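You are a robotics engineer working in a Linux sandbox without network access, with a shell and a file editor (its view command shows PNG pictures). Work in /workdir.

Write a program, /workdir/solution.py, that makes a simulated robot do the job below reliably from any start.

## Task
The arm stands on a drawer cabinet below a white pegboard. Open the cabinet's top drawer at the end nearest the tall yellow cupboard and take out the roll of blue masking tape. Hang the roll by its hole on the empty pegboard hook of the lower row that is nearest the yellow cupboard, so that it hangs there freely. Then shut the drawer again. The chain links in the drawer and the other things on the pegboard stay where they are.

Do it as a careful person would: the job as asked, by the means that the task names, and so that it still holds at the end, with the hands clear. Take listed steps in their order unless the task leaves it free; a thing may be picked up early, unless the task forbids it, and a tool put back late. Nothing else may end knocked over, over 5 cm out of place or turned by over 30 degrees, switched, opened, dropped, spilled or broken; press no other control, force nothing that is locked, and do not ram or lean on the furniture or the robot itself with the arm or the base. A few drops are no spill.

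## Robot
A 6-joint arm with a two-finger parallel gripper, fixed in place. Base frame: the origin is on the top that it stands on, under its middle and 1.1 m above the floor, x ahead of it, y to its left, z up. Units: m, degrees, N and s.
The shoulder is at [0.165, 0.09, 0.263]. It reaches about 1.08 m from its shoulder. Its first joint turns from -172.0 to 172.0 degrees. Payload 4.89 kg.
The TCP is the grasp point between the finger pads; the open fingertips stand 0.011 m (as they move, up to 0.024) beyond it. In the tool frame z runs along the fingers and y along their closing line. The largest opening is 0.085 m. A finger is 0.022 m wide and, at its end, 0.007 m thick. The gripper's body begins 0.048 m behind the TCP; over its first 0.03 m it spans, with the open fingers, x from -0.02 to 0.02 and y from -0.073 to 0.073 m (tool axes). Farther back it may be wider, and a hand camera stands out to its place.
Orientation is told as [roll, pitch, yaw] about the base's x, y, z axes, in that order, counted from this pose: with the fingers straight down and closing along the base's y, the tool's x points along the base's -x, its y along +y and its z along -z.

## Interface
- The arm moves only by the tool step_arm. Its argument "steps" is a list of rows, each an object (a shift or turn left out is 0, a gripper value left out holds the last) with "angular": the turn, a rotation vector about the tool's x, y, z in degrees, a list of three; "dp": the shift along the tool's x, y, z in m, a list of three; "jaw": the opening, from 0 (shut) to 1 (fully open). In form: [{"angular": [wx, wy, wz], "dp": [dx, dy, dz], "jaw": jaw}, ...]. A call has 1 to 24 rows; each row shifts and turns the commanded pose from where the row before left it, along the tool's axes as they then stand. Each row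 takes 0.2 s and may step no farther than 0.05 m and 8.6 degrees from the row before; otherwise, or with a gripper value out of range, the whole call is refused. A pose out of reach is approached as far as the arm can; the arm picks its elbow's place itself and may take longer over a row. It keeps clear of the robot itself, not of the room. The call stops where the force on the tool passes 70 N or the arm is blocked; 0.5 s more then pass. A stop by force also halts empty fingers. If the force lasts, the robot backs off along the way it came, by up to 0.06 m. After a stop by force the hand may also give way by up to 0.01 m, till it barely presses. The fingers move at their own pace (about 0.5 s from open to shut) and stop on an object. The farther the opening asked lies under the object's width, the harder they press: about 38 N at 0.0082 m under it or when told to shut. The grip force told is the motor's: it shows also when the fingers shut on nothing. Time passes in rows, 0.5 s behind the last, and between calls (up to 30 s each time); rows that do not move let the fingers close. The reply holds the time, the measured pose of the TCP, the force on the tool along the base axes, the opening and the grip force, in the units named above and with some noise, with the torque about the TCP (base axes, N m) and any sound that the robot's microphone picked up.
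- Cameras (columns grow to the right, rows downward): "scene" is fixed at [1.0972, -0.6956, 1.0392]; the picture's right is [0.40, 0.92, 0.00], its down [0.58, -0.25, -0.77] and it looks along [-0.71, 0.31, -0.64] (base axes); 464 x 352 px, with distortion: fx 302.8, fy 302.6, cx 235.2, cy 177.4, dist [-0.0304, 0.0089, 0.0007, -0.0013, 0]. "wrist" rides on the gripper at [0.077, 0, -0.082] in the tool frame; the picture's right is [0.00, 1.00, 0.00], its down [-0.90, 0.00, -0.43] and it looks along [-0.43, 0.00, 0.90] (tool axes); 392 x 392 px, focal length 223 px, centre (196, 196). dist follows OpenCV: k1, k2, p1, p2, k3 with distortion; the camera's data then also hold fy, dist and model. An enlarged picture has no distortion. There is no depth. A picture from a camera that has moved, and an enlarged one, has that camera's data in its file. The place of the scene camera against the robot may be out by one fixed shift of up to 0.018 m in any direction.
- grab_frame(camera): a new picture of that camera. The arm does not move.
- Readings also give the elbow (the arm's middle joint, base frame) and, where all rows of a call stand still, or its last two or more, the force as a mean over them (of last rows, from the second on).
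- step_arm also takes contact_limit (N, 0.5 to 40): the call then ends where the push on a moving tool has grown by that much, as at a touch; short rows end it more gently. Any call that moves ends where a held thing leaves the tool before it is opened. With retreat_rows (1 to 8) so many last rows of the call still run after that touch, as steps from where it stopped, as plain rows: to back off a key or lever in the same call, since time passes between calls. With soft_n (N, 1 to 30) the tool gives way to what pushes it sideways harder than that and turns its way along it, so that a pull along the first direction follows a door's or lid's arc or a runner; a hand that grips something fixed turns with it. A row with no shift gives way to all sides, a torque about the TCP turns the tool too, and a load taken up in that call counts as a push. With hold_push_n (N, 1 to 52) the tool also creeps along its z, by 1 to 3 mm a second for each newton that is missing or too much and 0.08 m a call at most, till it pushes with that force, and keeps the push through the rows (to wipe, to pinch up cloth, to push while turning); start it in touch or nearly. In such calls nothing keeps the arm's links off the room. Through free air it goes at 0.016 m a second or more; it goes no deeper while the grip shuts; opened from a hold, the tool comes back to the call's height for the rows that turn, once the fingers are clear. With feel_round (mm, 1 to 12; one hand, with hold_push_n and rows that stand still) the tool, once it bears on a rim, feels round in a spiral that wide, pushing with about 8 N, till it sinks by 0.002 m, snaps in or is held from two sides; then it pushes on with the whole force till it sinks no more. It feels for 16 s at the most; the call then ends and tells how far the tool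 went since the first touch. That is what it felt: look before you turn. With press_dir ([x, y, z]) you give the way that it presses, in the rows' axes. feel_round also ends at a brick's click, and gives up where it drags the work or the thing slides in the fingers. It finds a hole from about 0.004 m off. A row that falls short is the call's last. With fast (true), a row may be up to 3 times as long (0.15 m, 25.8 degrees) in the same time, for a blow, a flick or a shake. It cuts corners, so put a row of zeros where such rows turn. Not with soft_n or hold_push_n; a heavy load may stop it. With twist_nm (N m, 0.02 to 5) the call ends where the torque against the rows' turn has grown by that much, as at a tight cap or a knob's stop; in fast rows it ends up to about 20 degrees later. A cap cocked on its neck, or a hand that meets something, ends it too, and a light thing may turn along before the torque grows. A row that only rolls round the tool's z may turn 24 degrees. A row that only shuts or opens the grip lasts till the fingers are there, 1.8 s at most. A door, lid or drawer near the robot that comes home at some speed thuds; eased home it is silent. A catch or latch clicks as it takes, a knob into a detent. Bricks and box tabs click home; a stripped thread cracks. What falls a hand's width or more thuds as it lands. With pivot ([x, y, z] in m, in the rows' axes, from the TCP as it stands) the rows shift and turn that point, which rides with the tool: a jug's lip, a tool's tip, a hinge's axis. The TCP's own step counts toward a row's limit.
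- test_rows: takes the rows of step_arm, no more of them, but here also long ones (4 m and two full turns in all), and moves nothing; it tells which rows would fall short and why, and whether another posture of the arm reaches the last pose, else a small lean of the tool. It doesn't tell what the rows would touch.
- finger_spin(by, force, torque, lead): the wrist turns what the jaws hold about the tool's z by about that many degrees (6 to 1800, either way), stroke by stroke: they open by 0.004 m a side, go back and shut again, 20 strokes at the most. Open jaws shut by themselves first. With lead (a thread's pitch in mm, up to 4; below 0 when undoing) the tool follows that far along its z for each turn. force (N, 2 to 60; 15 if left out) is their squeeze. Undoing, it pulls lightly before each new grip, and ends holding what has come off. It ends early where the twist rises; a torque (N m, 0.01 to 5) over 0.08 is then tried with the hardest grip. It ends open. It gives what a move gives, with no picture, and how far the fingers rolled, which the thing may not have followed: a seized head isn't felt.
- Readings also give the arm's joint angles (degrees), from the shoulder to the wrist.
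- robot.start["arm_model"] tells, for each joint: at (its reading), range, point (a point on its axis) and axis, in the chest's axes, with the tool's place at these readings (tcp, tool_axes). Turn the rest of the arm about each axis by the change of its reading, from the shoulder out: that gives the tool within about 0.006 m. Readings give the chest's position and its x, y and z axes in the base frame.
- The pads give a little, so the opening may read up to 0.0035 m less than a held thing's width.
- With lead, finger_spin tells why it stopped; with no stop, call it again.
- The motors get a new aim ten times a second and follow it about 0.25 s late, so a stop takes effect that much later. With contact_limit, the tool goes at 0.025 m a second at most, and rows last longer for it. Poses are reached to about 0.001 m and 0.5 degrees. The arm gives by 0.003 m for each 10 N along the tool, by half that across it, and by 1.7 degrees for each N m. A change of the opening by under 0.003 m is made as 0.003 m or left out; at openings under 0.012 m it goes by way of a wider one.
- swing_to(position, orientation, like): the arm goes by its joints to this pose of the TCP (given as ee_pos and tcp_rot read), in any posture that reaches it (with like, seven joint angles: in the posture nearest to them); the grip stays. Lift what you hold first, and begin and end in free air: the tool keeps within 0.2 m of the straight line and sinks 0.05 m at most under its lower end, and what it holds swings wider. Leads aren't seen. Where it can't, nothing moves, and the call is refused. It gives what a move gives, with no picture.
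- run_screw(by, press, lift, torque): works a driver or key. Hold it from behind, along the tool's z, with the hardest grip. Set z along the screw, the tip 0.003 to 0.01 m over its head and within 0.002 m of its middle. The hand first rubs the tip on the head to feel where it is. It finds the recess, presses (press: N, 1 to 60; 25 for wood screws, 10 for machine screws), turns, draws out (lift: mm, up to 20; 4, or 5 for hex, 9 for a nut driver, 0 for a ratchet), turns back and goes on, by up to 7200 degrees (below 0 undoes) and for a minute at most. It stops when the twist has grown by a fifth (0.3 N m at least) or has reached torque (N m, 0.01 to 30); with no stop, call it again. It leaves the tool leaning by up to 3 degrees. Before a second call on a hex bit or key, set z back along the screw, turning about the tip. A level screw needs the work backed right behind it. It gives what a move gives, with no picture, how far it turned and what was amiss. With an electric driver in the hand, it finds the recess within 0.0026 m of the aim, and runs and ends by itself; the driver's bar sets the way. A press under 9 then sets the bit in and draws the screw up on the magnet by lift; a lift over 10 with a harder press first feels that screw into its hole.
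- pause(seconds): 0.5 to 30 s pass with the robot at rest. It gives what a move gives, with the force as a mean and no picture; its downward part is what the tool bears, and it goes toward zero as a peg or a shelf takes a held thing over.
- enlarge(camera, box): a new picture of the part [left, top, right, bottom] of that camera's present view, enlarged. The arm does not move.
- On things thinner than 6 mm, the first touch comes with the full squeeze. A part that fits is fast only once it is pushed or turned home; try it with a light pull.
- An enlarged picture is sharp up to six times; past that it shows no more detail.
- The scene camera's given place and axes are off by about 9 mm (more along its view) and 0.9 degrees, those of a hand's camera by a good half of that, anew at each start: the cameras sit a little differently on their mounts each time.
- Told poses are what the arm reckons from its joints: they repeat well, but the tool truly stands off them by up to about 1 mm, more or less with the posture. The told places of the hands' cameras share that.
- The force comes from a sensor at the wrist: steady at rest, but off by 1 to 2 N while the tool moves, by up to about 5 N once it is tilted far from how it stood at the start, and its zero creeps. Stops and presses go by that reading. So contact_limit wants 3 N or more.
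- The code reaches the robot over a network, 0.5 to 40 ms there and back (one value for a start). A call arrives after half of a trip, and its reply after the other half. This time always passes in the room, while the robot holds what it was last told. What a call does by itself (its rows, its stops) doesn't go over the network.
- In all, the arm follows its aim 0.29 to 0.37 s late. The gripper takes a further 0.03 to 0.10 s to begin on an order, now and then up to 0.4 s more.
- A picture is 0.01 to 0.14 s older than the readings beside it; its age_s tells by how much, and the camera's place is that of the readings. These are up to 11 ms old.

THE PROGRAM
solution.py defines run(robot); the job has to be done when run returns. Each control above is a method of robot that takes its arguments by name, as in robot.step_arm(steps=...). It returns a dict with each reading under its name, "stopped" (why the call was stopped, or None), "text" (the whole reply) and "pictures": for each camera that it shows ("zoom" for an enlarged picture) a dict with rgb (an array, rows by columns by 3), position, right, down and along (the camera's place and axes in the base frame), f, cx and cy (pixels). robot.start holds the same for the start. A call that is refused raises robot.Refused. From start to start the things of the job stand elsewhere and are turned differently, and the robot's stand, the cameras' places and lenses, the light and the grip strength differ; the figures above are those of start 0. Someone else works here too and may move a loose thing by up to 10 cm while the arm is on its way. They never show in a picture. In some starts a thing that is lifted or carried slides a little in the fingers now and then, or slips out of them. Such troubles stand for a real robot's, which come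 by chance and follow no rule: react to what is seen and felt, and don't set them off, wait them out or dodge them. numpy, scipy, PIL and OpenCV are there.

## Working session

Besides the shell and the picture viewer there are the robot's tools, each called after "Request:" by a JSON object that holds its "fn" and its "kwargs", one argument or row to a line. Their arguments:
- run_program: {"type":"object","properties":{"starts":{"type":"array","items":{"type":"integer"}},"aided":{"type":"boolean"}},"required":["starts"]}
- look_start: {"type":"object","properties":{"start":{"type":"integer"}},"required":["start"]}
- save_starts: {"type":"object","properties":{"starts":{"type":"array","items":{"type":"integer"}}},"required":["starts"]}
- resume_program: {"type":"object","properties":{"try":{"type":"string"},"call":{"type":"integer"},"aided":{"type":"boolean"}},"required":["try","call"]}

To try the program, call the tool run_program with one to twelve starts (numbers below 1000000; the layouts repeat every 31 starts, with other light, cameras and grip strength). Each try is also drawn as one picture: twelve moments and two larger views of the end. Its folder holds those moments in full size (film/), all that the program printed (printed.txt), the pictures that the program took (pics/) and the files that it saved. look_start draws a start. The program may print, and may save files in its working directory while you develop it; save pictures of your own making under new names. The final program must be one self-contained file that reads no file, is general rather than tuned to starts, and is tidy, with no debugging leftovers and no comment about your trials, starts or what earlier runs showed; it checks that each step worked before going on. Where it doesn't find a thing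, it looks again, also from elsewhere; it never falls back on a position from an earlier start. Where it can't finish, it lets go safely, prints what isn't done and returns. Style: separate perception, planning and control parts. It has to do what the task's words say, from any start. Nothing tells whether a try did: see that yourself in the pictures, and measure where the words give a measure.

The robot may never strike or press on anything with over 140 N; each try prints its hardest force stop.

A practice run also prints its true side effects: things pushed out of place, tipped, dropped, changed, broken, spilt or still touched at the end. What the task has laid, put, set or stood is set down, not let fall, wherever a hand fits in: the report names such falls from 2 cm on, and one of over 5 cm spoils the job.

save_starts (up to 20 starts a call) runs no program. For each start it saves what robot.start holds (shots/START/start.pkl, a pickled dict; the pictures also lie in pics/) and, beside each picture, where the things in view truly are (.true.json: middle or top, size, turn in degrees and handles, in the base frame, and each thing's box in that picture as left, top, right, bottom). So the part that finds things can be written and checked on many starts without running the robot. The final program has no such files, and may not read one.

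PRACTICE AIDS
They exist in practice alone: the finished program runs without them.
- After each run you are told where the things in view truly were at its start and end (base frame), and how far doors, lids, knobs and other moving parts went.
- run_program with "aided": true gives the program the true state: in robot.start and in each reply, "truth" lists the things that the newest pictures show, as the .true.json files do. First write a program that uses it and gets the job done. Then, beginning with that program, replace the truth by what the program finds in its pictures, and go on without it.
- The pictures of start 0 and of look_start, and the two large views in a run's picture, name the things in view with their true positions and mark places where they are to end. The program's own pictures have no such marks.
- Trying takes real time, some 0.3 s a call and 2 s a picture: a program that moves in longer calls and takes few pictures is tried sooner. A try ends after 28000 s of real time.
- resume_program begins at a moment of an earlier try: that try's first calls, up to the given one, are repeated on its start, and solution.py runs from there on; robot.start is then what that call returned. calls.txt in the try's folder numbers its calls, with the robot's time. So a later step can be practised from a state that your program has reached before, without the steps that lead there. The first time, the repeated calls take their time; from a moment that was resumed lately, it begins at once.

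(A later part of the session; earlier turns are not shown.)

View /workdir/tmp/m_scene0.png

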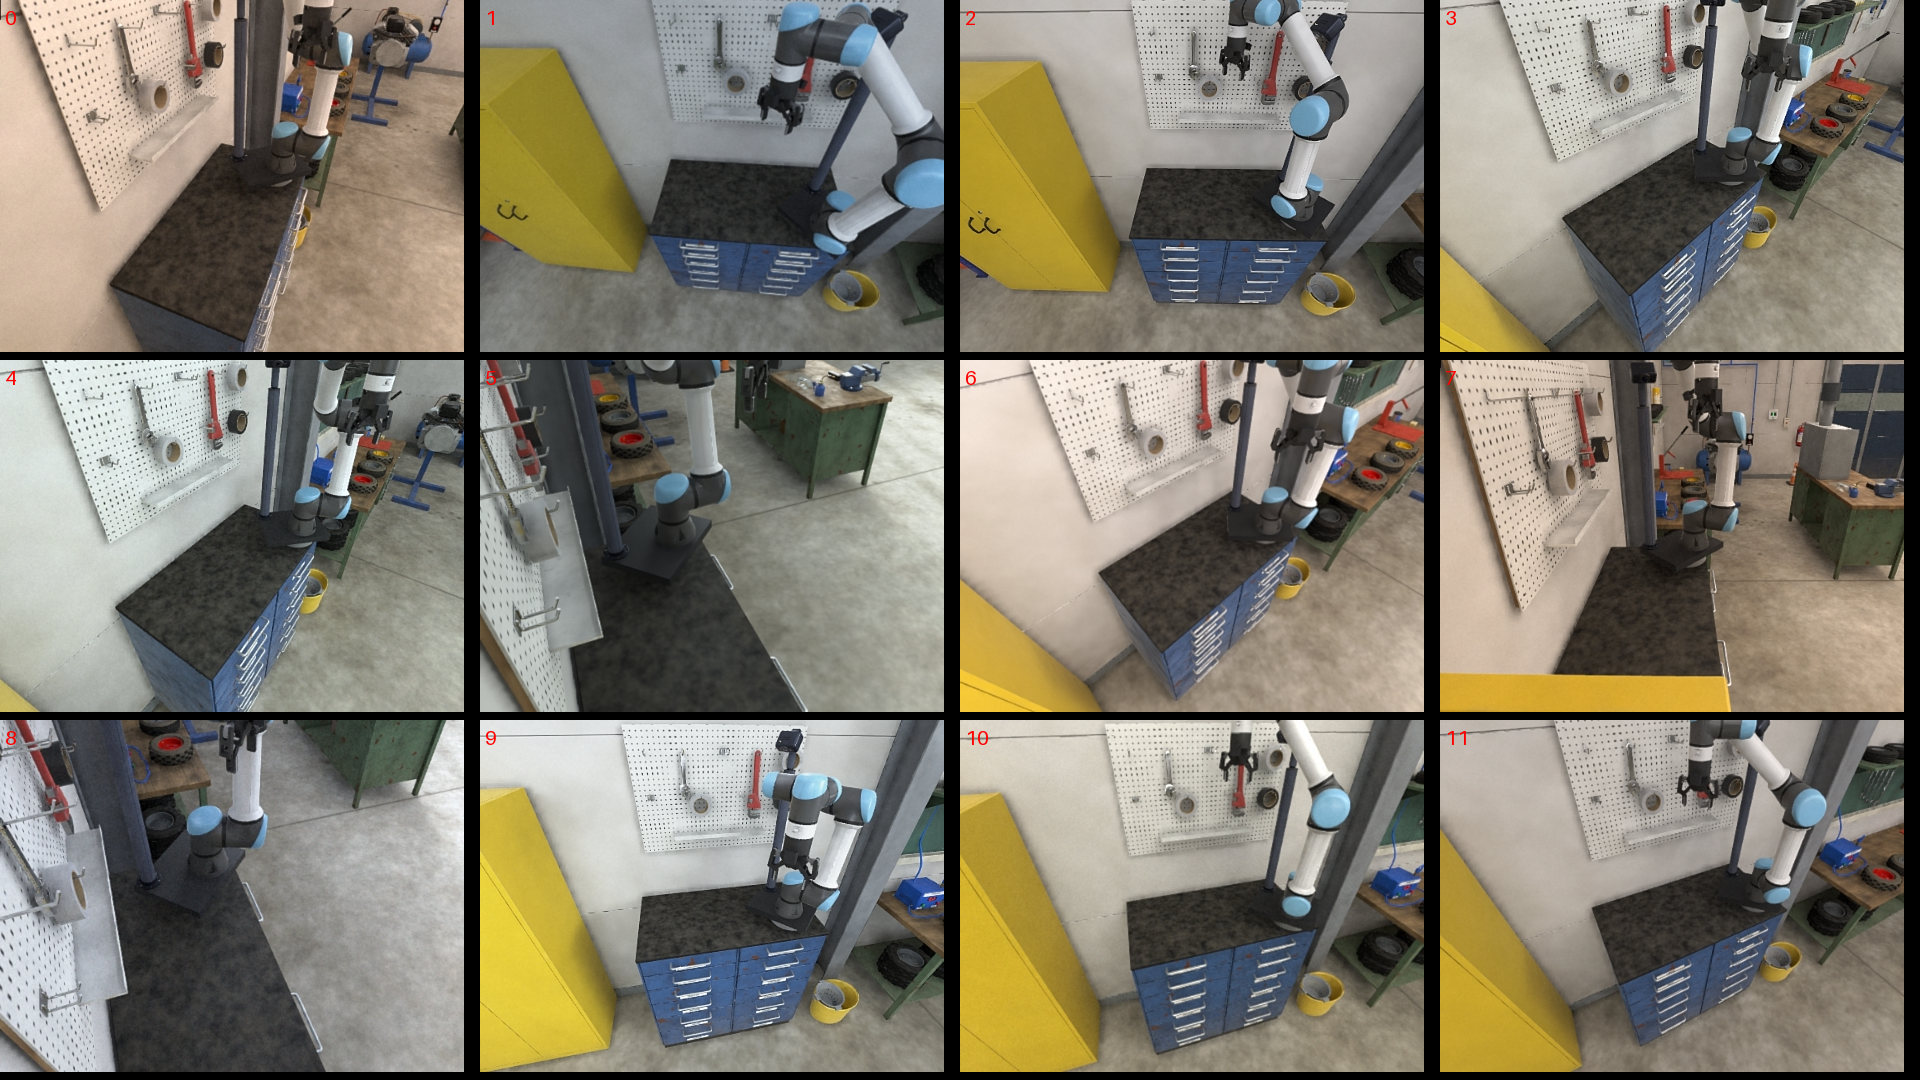

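View /workdir/tmp/m_wrist0.png

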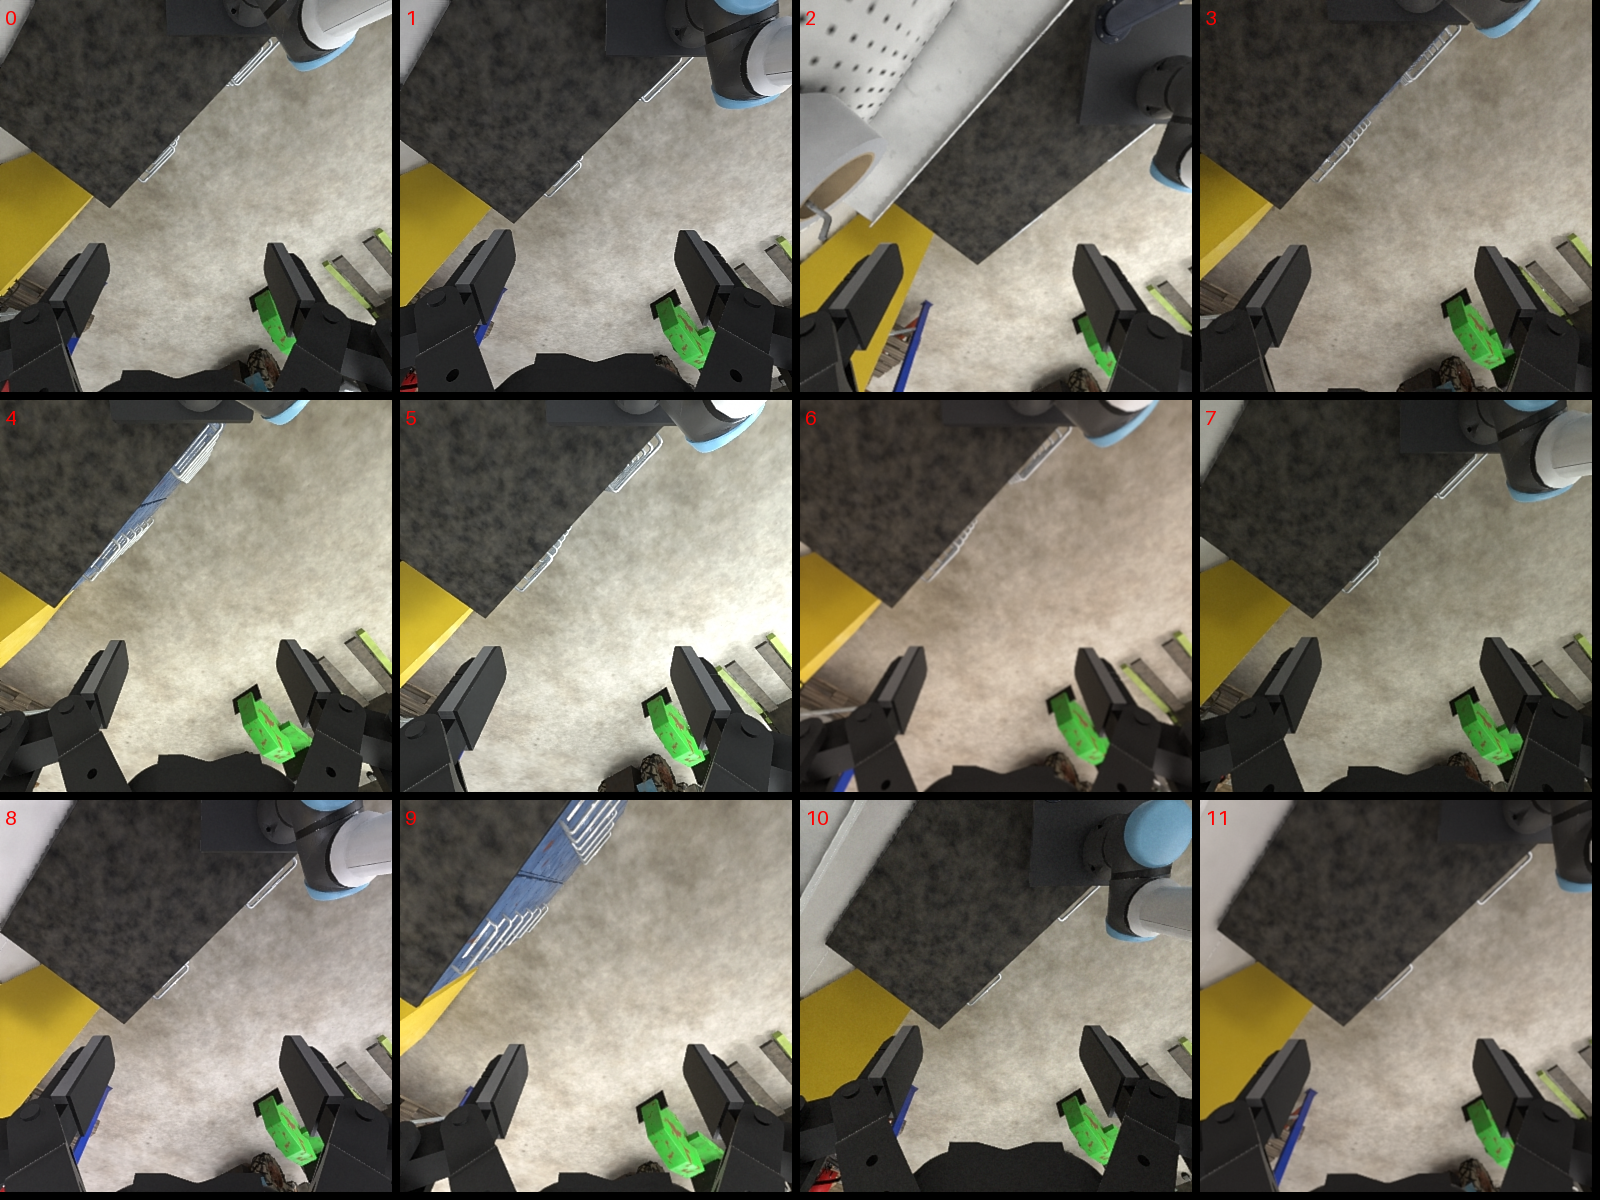

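```bash
cd /workdir; cat > tmp/cam.py <<'E'
import pickle,json,numpy as np
from scipy.spatial.transform import Rotation as Rot
np.set_printoptions(precision=4,suppress=True,linewidth=200)
R0=np.diag([-1.,1,-1])
for i in range(40):
    d=pickle.load(open(f'shots/{i}/start.pkl','rb'))
    w=d['pictures']['wrist']
    R=Rot.from_euler('xyz',d['tcp_rot'],degrees=True).as_matrix()@R0
    print(i,R.T@(w['position']-d['ee_pos']),R.T@w['along'],R.T@w['right'],w['f'],w['cx'],w['cy'],w.get('dist'),d['joint angles'])
E
python3 tmp/cam.py; python3 -c "import cv2,scipy,numpy;print(cv2.__version__,scipy.__version__,numpy.__version__)"; python3 -c "import matplotlib"
```

```text
0 [ 0.0769 -0.0002 -0.0829] [-0.4303 -0.0016  0.9027] [-0.0023  1.      0.0006] 222.9 196.0 196.0 None [-49.5, -7.6, 0.0, 49.4, 41.8, 90.0, -49.6]
1 [ 0.0767 -0.0005 -0.0827] [-0.4301 -0.0009  0.9028] [0.0004 1.     0.0012] 222.9 196.0 196.0 None [-67.8, -11.2, 0.0, 60.9, 49.6, 90.0, -67.8]
2 [ 0.0767 -0.0005 -0.0826] [-0.4303 -0.0013  0.9026] [0.0008 1.     0.0017] 222.9 196.0 196.0 None [-97.1, 4.9, 0.0, 46.1, 50.9, 90.0, -97.2]
3 [ 0.0767 -0.0002 -0.0828] [-0.4291 -0.0016  0.9033] [-0.0023  1.      0.0006] 222.9 196.0 196.0 None [-33.3, -13.1, 0.0, 62.2, 49.1, 90.0, -33.3]
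4 [ 0.0767  0.     -0.0827] [-0.4289 -0.0005  0.9034] [0.0001 1.     0.0006] 222.9 196.0 196.0 None [-25.9, -13.1, 0.0, 62.2, 49.1, 90.0, -25.9]
5 [ 0.077  -0.0006 -0.0824] [-0.4319  0.      0.9019] [-0.0003  1.     -0.0002] 222.9 196.0 196.0 None [-42.2, -12.8, 0.0, 62.0, 49.2, 90.0, -42.2]
6 [ 0.0771  0.0001 -0.0826] [-0.4309  0.0003  0.9024] [-0.0004  1.     -0.0005] 222.9 196.0 196.0 None [-37.2, -13.0, 0.0, 62.1, 49.1, 90.0, -37.2]
7 [ 0.077  -0.0002 -0.0826] [-0.4303 -0.0005  0.9027] [-0.0005  1.      0.0004] 222.9 196.0 196.0 None [-64.7, -9.1, 0.0, 54.8, 45.7, 90.0, -64.7]
8 [ 0.0769 -0.0005 -0.0825] [-0.4306 -0.0004  0.9025] [0.0009 1.     0.0008] 222.9 196.0 196.0 None [-65.0, -7.1, 0.0, 50.1, 42.9, 90.0, -65.0]
9 [ 0.0771 -0.0004 -0.0828] [-0.4301 -0.0012  0.9028] [0.0005 1.     0.0016] 222.9 196.0 196.0 None [-8.9, -10.8, 0.0, 86.9, 76.1, 89.9, -8.9]
10 [ 0.077  -0.0003 -0.0828] [-0.43   -0.001   0.9029] [-0.0017  1.      0.0003] 222.9 196.0 196.0 None [-83.9, -2.1, 0.0, 40.8, 38.7, 90.1, -83.9]
11 [ 0.077  -0.0002 -0.0828] [-0.43    0.      0.9029] [0.0005 1.     0.0003] 222.9 196.0 196.0 None [-67.6, 0.9, 0.0, 50.3, 51.2, 90.0, -67.6]
12 [ 0.0772 -0.0004 -0.0824] [-0.4301 -0.0005  0.9028] [0.0008 1.     0.0009] 222.9 196.0 196.0 None [-47.8, -8.8, 0.0, 52.2, 43.4, 90.0, -47.8]
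13 [ 0.075  -0.0001 -0.0781] [-0.4307  0.0007  0.9025] [-0.0001  1.     -0.0009] 222.9 196.0 196.0 None [-34.3, -9.8, 0.0, 53.9, 44.0, 89.9, -34.3]
14 [ 0.0769 -0.0002 -0.0824] [-0.4291 -0.0012  0.9033] [-0.0017  1.      0.0005] 222.9 196.0 196.0 None [-59.2, -9.1, 0.0, 54.1, 45.0, 89.9, -59.1]
15 [ 0.0771 -0.0003 -0.0828] [-0.4302  0.0009  0.9027] [-0.0006  1.     -0.0013] 222.9 196.0 196.0 None [-44.8, -6.4, 0.0, 57.0, 50.7, 90.0, -44.8]
16 [ 0.0768 -0.0003 -0.0824] [-0.4301  0.0014  0.9028] [-0.0006  1.     -0.0017] 222.9 196.0 196.0 None [-41.7, -12.8, 0.0, 62.0, 49.2, 90.0, -41.7]
17 [ 0.0768 -0.0006 -0.0824] [-0.4299  0.0009  0.9029] [ 0.0015  1.     -0.0003] 222.9 196.0 196.0 None [-62.7, -11.6, 0.0, 61.2, 49.5, 89.9, -62.7]
18 [ 0.0769 -0.0005 -0.0824] [-0.4308  0.0013  0.9024] [-0.0001  1.     -0.0014] 222.9 196.0 196.0 None [-21.2, -10.1, 0.0, 54.3, 44.2, 90.0, -21.2]
19 [ 0.0767 -0.0006 -0.0826] [-0.4289  0.      0.9033] [0.0015 1.     0.0007] 222.9 196.0 196.0 None [-102.1, 22.5, 0.0, 22.3, 44.8, 90.0, -102.1]
20 [ 0.0768 -0.0003 -0.0826] [-0.4314  0.0002  0.9021] [0.002  1.     0.0007] 222.9 196.0 196.0 None [-57.1, -12.1, 0.0, 61.4, 49.4, 90.1, -57.2]
21 [ 0.0771 -0.0001 -0.0827] [-0.4309 -0.0007  0.9023] [-0.0003  1.      0.0007] 222.9 196.0 196.0 None [-18.7, -13.2, 0.0, 62.2, 49.0, 90.0, -18.7]
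22 [ 0.0766 -0.0003 -0.0816] [-0.4293  0.0008  0.9032] [ 0.0018  1.     -0.    ] 222.9 196.0 196.0 None [-82.9, -9.7, 0.0, 59.6, 50.0, 90.0, -82.9]
23 [ 0.0767 -0.0002 -0.082 ] [-0.4306 -0.0002  0.9026] [-0.0004  1.     -0.0001] 222.9 196.0 196.0 None [-20.1, -13.2, 0.0, 62.3, 49.1, 89.9, -20.2]
24 [ 0.0768 -0.0001 -0.0826] [-0.4302  0.0017  0.9027] [ 0.0008  1.     -0.0015] 222.9 196.0 196.0 None [-57.9, -8.1, 0.0, 51.4, 43.2, 89.9, -57.7]
25 [ 0.0767  0.0001 -0.0825] [-0.4307 -0.0021  0.9025] [-0.0024  1.      0.0012] 222.9 196.0 196.0 None [-88.0, 3.6, 0.0, 47.5, 51.1, 89.8, -88.0]
26 [ 0.077  -0.0002 -0.0825] [-0.4303  0.0001  0.9027] [0.001  1.     0.0004] 222.9 196.0 196.0 None [-99.1, 5.2, 0.0, 45.6, 50.8, 90.0, -99.1]
27 [ 0.0768 -0.0005 -0.0828] [-0.429   0.0004  0.9033] [ 0.0007  1.     -0.0001] 222.9 196.0 196.0 None [-29.1, -9.2, 0.0, 52.2, 43.0, 90.0, -29.2]
28 [ 0.077  -0.0006 -0.0827] [-0.4307 -0.0003  0.9025] [0.0001 1.     0.0003] 222.9 196.0 196.0 None [-18.6, -6.5, 0.0, 57.1, 50.8, 89.9, -18.6]
29 [ 0.0767 -0.0003 -0.0827] [-0.429   0.0015  0.9033] [ 0.0013  1.     -0.001 ] 222.9 196.0 196.0 None [-67.2, -8.6, 0.0, 54.1, 45.4, 90.0, -67.2]
30 [ 0.0769 -0.0003 -0.0828] [-0.4283  0.001   0.9036] [ 0.0013  1.     -0.0004] 222.9 196.0 196.0 None [-15.6, -13.1, 0.0, 62.1, 49.1, 90.1, -15.5]
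31 [ 0.077  -0.0003 -0.0824] [-0.4313  0.0004  0.9022] [0.0015 1.     0.0002] 222.9 196.0 196.0 None [-72.0, -8.4, 0.0, 54.3, 45.9, 90.0, -72.0]
32 [ 0.0769 -0.0002 -0.0827] [-0.4298  0.0001  0.9029] [-0.0019  1.     -0.0011] 222.9 196.0 196.0 None [-22.5, -13.2, 0.0, 62.3, 49.1, 90.0, -22.5]
33 [ 0.0767 -0.0004 -0.0824] [-0.4314  0.0013  0.9022] [ 0.0016  1.     -0.0007] 222.9 196.0 196.0 None [-98.7, 5.2, 0.0, 45.7, 50.8, 89.9, -98.7]
34 [ 0.0768 -0.0004 -0.0828] [-0.4303  0.0002  0.9026] [-0.0009  1.     -0.0007] 222.9 196.0 196.0 None [-44.1, -7.4, 0.0, 48.6, 41.2, 90.0, -44.1]
35 [ 0.077  -0.0005 -0.0827] [-0.4296  0.0016  0.9031] [ 0.0007  1.     -0.0014] 222.9 196.0 196.0 None [-86.2, 3.3, 0.0, 47.8, 51.1, 90.0, -86.3]
36 [ 0.0769 -0.0004 -0.0826] [-0.4299  0.0019  0.9029] [ 0.0019  1.     -0.0011] 222.9 196.0 196.0 None [-86.3, 5.2, 0.0, 45.6, 50.9, 90.0, -86.3]
37 [ 0.077  -0.0006 -0.0825] [-0.4294 -0.0005  0.9031] [0.0013 1.     0.0012] 222.9 196.0 196.0 None [-17.1, -13.1, 0.0, 62.2, 49.0, 90.0, -17.1]
38 [ 0.0769 -0.0001 -0.0828] [-0.4298 -0.0021  0.9029] [-0.0018  1.      0.0015] 222.9 196.0 196.0 None [-14.1, -12.4, 0.0, 88.1, 75.8, 90.0, -14.2]
39 [ 0.0769 -0.0002 -0.0825] [-0.4309  0.001   0.9024] [ 0.     1.    -0.001] 222.9 196.0 196.0 None [-32.6, -13.1, 0.0, 62.1, 49.1, 90.0, -32.6]
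4.12.0 1.16.1 2.3.5Traceback (most recent call last):
  File "<string>", line 1, in <module>
    import matplotlib
ModuleNotFoundError: No module named 'matplotlib'
```

View /workdir/tmp/m_wrist1.png

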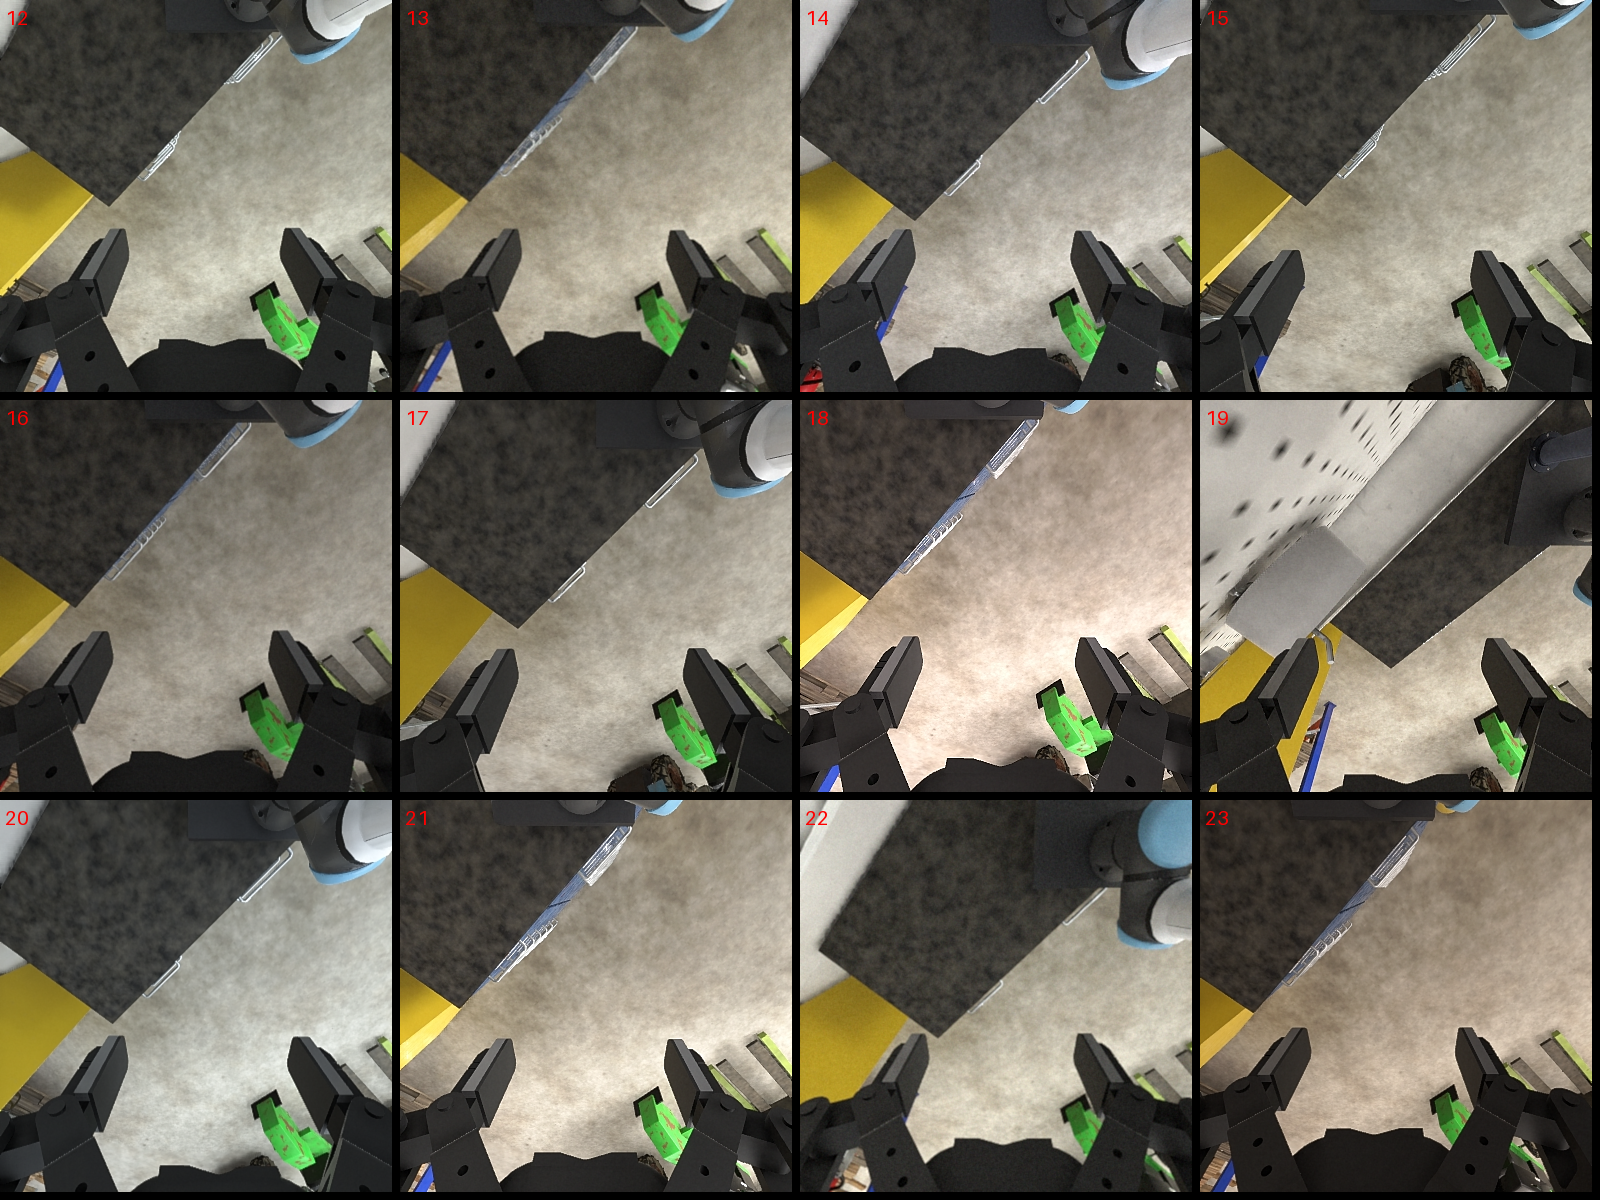

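```bash
cd /workdir; mkdir -p dev; cat > dev/base.py <<'E'
import numpy as np, cv2, pickle
from scipy.spatial.transform import Rotation as Rot
np.set_printoptions(precision=4,suppress=True,linewidth=200)
R0=np.diag([-1.,1,-1])
Z=np.array([0,0,1.])
def unit(v):
    v=np.asarray(v,float); return v/np.linalg.norm(v)
def frame(z,x):
    z=unit(z); x=unit(x-np.dot(x,z)*z); return np.column_stack([x,np.cross(z,x),z])
CAMP=np.array([0.077,0,-0.0826]); CAMR=np.column_stack([[0,1,0],[-0.9027,0,-0.4302],[-0.4302,0,0.9027]])
def look(eye,target,up):
    a=unit(target-eye); d=-unit(up-np.dot(up,a)*a); r=np.cross(d,a)
    R=np.column_stack([r,d,a])@CAMR.T
    R=Rot.from_matrix(R).as_matrix()
    return eye-R@CAMP,R
class Arm:
    def __init__(s,robot):
        s.r=robot; s.take(robot.start); s.k=0
    def take(s,o):
        s.o=o; s.p=np.array(o['ee_pos']); s.R=Rot.from_euler('xyz',o['tcp_rot'],degrees=True).as_matrix()@R0
        s.f=np.array(o['contact_force']); return o
    def rows(s,p,R,step=0.04,turn=7,jaw=None):
        rv=Rot.from_matrix(s.R.T@R).as_rotvec()
        n=int(max(1,np.ceil(np.linalg.norm(p-s.p)/step),np.ceil(np.degrees(np.linalg.norm(rv))/turn)))
        out=[]
        for i in range(n):
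            Ri=s.R@Rot.from_rotvec(rv*i/n).as_matrix()
            r={'dp':(Ri.T@(p-s.p)/n).tolist(),'angular':np.degrees(rv/n).tolist()}
            if jaw is not None: r['jaw']=jaw
            out.append(r)
        return out
    def move(s,p,R=None,step=0.04,turn=7,jaw=None,tag='',**kw):
        R=s.R if R is None else R; p=np.array(p,float)
        rows=s.rows(p,R,step,turn,jaw)
        for i in range(0,len(rows),24):
            o=s.take(s.r.step_arm(steps=rows[i:i+24],**kw))
            if o['stopped']: break
        print(tag,'t',o['time_s'],'err',(s.p-p)*1000,np.degrees(Rot.from_matrix(s.R@R.T).as_rotvec()),'F',s.f,'T',o['torque'],'w',o['grip_width'],o['grasp_force'],'q',o['joint angles'],o['stopped'],list(o['pictures']))
        return o
    def jaw(s,j,**kw):
        o=s.take(s.r.step_arm(steps=[{'jaw':j}],**kw)); print('jaw',j,o['grip_width'],o['grasp_force'],s.f,s.p); return o
    def grab(s,name,cam='wrist',box=None):
        o=s.r.grab_frame(camera=cam) if box is None else s.r.enlarge(camera=cam,box=box)
        pickle.dump(o,open(name+'.pkl','wb')); return o
E
cat > dev/e1.py <<'E'
def run(robot):
    a=Arm(robot)
    T={t['name']:t for t in robot.start['truth']}
    h=np.array(T['sixth left heavy drawer']['handles'][0]); k=np.array(T['bottom left tool board hook']['top'])
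    n=unit([1,1,0]); u=unit([1,-1,0])
    o=a.move(a.p+0.03*n); print(o['text']); print(o.keys())
    p,R=look(k+0.3*n+0.1*Z-0.1*u,k,Z)
    print(robot.test_rows(steps=a.rows(p,R,0.05,8))['text'])
    a.move(p,R); o=a.grab('hook1'); print(o['text'],o.keys())
    o=a.grab('hook1z',box=[130,130,262,262]); print({k:(v if k!='rgb' else v.shape) for k,v in o['pictures']['zoom'].items()})
    p,R=look(k+0.2*n+0.0*Z,k,Z)
    a.move(p,R); a.grab('hook2'); a.grab('hook2z',box=[130,130,262,262])
    p,R=look(k+0.18*n+0.0*Z-0.15*u,k,Z)
    a.move(p,R); a.grab('hook3'); a.grab('hook3z',box=[130,130,262,262])
    p,R=look(h+0.0*n+0.45*Z,h-0.02*n,-n)
    print(R)
    p,R=look(h+0.1*n+0.45*Z,h,-n)
    a.move(p,R); a.grab('handle1')
    p,R=look(h+0.0*n+0.25*Z,h,-n)
    a.move(p,R); a.grab('handle2')
    p,R=look(h+0.18*n+0.15*Z,h,Z)
    a.move(p,R); a.grab('handle3'); a.grab('scene',cam='scene')
E
cat dev/base.py dev/e1.py > solution.py
```

```text
(no output)
```

Request:
{"fn": "run_program", "kwargs": {
  "starts": [3],
  "aided": true
}}

```text
start 3: the program ran to its end; ended at 13 s after 18 calls; force stops 0; side effects: none; picture: runs/004_start3/film.png
truly, at the start (base frame, m): sixth left heavy drawer middle [0.436, -0.426, -0.099], slid to 0.0 (shut 0.0, open 0.35); bottom left tool board hook top [0.266, -0.75, 0.622], turned 135.0 degrees
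truly, at the end (base frame, m): sixth left heavy drawer middle [0.436, -0.426, -0.099], slid to 0.0 (shut 0.0, open 0.35); bottom left tool board hook top [0.266, -0.75, 0.622], turned 135.0 degrees; fifth left heavy drawer middle [0.438, -0.425, -0.224], slid to 0.0 (shut 0.0, open 0.35)
truly, parts that move: sixth left heavy drawer slides from 0 (shut) to 350 (open) mm: 0 at the start, 0 to 0 on the way, 0 at the end; fifth left heavy drawer slides from 0 (shut) to 350 (open) mm: 0 at the start, 0 to 0 on the way, 0 at the end
 t 0.8 err [-0.1132 -0.2132  0.2   ] [-0.1     0.1     0.0001] F [ 0.2 -0.4 -0.2] T [0.07, 0.04, -0.04] w 0.0853 0.1 q [-27.8, -10.7, 0.0, 60.5, 49.7, 90.2, -27.8] None []
time_s: 0.8
ee_pos: [0.4054, -0.0317, 0.6915]
tcp_rot: [-0.1, 0.1, 0.0]
contact_force: [0.2, -0.4, -0.2]
torque: [0.07, 0.04, -0.04]
grip_width: 0.0853
grasp_force: 0.1
joint angles: [-27.8, -10.7, 0.0, 60.5, 49.7, 90.2, -27.8]
elbow: [-0.007, 0.043, 0.6811]
joints allow a turn about the tool's z of: [200.0, -140.0]
chest position: [-0.0001, -0.0001, 0.2629]
chest axes: [[1.0, 0.0, 0.0], [0.0, 1.0, 0.0], [0.0, 0.0, 1.0]]
dict_keys(['stopped', 'text', 'time_s', 'ee_pos', 'tcp_rot', 'contact_force', 'torque', 'grip_width', 'grasp_force', 'joint angles', 'elbow', "joints allow a turn about the tool's z of", 'chest position', 'chest axes', 'truth', 'pictures'])
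would fall short: row 10, 11, 12, 13, 14 (row 10: the arm would meet the robot's body; short by 0.014 m and 3.0 degrees; another posture of the arm reaches the last pose)
 t 3.9 err [ 12.2174 162.2348  10.6636] [ 16.8811 -27.2421 -14.8271] F [ 2.9 -1.  -0.2] T [-0.05, 0.08, -0.36] w 0.0853 0.0 q [-40.1, 1.0, 0.0, 79.1, 79.9, 158.8, -76.4] None []
taken dict_keys(['stopped', 'text', 'taken', 'truth', 'pictures'])
{'position': array([ 0.3972, -0.3382,  0.7674]), 'right': array([-0.6887,  0.6921, -0.216 ]), 'down': array([ 0.6231,  0.4127, -0.6644]), 'along': array([-0.3706, -0.5921, -0.7155]), 'f': 661.8, 'cx': 196.0, 'cy': 196.0, 'age_s': 0.112, 'rgb': (392, 392, 3)}
 t 4.7 err [ 47.2282 296.2282  78.8744] [ 24.9136 -41.5639   5.1386] F [ 2.9 -1.   0. ] T [0.0, 0.06, -0.36] w 0.0853 0.0 q [-40.1, 1.0, 0.0, 79.4, 80.5, 158.8, -76.8] None []
 t 5.6 err [101.0367 235.5042  78.8744] [ 38.1012 -31.0287 -32.2432] F [ 2.9 -1.1  0.2] T [0.02, 0.04, -0.36] w 0.0853 0.0 q [-40.1, 1.0, 0.0, 79.4, 80.5, 158.8, -76.8] None []
[[-0.6242 -0.7071 -0.3322]
 [-0.6242  0.7071 -0.3322]
 [ 0.4699 -0.     -0.8827]]
 t 8.8 err [-2.143  -0.443  -1.5027] [-0.528   0.3068  0.024 ] F [ 1.  -1.2  0.3] T [0.14, 0.03, -0.12] w 0.0853 0.2 q [-20.1, 31.4, 0.0, 77.8, 90.7, 124.5, -59.2] None []
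 t 10.7 err [ 0.2765  1.0765 -0.5083] [ 0.3269 -0.0695  0.4144] F [ 1.8 -1.1  0.6] T [0.16, 0.18, -0.12] w 0.0853 0.0 q [-30.1, 37.3, 0.0, 100.0, 130.4, 114.3, -74.1] None []
 t 12.9 err [-0.459  -0.359   0.2424] [ 0.0888 -0.1594  0.0937] F [ 2.8 -1.4  0.3] T [0.02, -0.03, -0.4] w 0.0853 0.1 q [-13.5, 71.5, 0.0, 58.7, 66.7, 145.8, -22.4] None []
```

```bash
cd /workdir; ls runs/004_start3 runs/004_start3/*/; cat runs/004_start3/calls.txt; cat > tmp/mont.py <<'E'
import sys,glob,pickle,numpy as np
from PIL import Image, ImageDraw
def mont(files,out,cols=3,scale=1.5):
    ims=[]
    for f in files:
        if f.endswith('.pkl'):
            o=pickle.load(open(f,'rb')); im=Image.fromarray(list(o['pictures'].values())[0]['rgb'])
        else: im=Image.open(f).convert('RGB')
        im=im.resize((int(im.width*scale),int(im.height*scale)),Image.LANCZOS)
        ImageDraw.Draw(im).text((5,5),'/'.join(f.replace('pics/','').split('/')[-2:]),fill='red',font_size=16)
        ims.append(im)
    W=max(i.width for i in ims);H=max(i.height for i in ims)
    M=Image.new('RGB',(W*cols,H*((len(ims)+cols-1)//cols)))
    for j,i in enumerate(ims): M.paste(i,((j%cols)*W,(j//cols)*H))
    M.save(out)
if __name__=='__main__':
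    mont(sys.argv[3:],'/workdir/tmp/m.png',int(sys.argv[1]),float(sys.argv[2]))
E
python3 tmp/mont.py 3 1.5 runs/004_start3/h*.pkl
```

```text
runs/004_start3:
calls.txt
film
film.png
handle1.pkl
handle2.pkl
handle3.pkl
hook1.pkl
hook1z.pkl
hook2.pkl
hook2z.pkl
hook3.pkl
hook3z.pkl
pics
printed.txt
scene.pkl
solution.py

runs/004_start3/film/:
00_0s.png
01_0s.png
02_6s.png
03_6s.png
04_6s.png
05_11s.png
06_11s.png
07_13s.png
08_13s.png
09_13s.png
10_13s.png
11_13s.png

runs/004_start3/pics/:
000_scene.json
000_scene.png
000_wrist.json
000_wrist.png
004_wrist.json
004_wrist.png
005_zoom.json
005_zoom.png
007_wrist.json
007_wrist.png
008_zoom.json
008_zoom.png
011_wrist.json
011_wrist.png
012_zoom.json
012_zoom.png
014_wrist.json
014_wrist.png
017_wrist.json
017_wrist.png
019_wrist.json
019_wrist.png
020_scene.json
020_scene.png
1 0.8 s step_arm
2 0.8 s test_rows
3 3.9 s step_arm
4 3.9 s grab_frame
5 3.9 s enlarge
6 4.7 s step_arm
7 4.8 s grab_frame
8 4.8 s enlarge
9 5.6 s step_arm
10 5.6 s grab_frame
11 5.6 s enlarge
12 8.8 s step_arm
13 8.8 s grab_frame
14 10.7 s step_arm
15 10.7 s grab_frame
16 12.9 s step_arm
17 12.9 s grab_frame
18 12.9 s grab_frame
```

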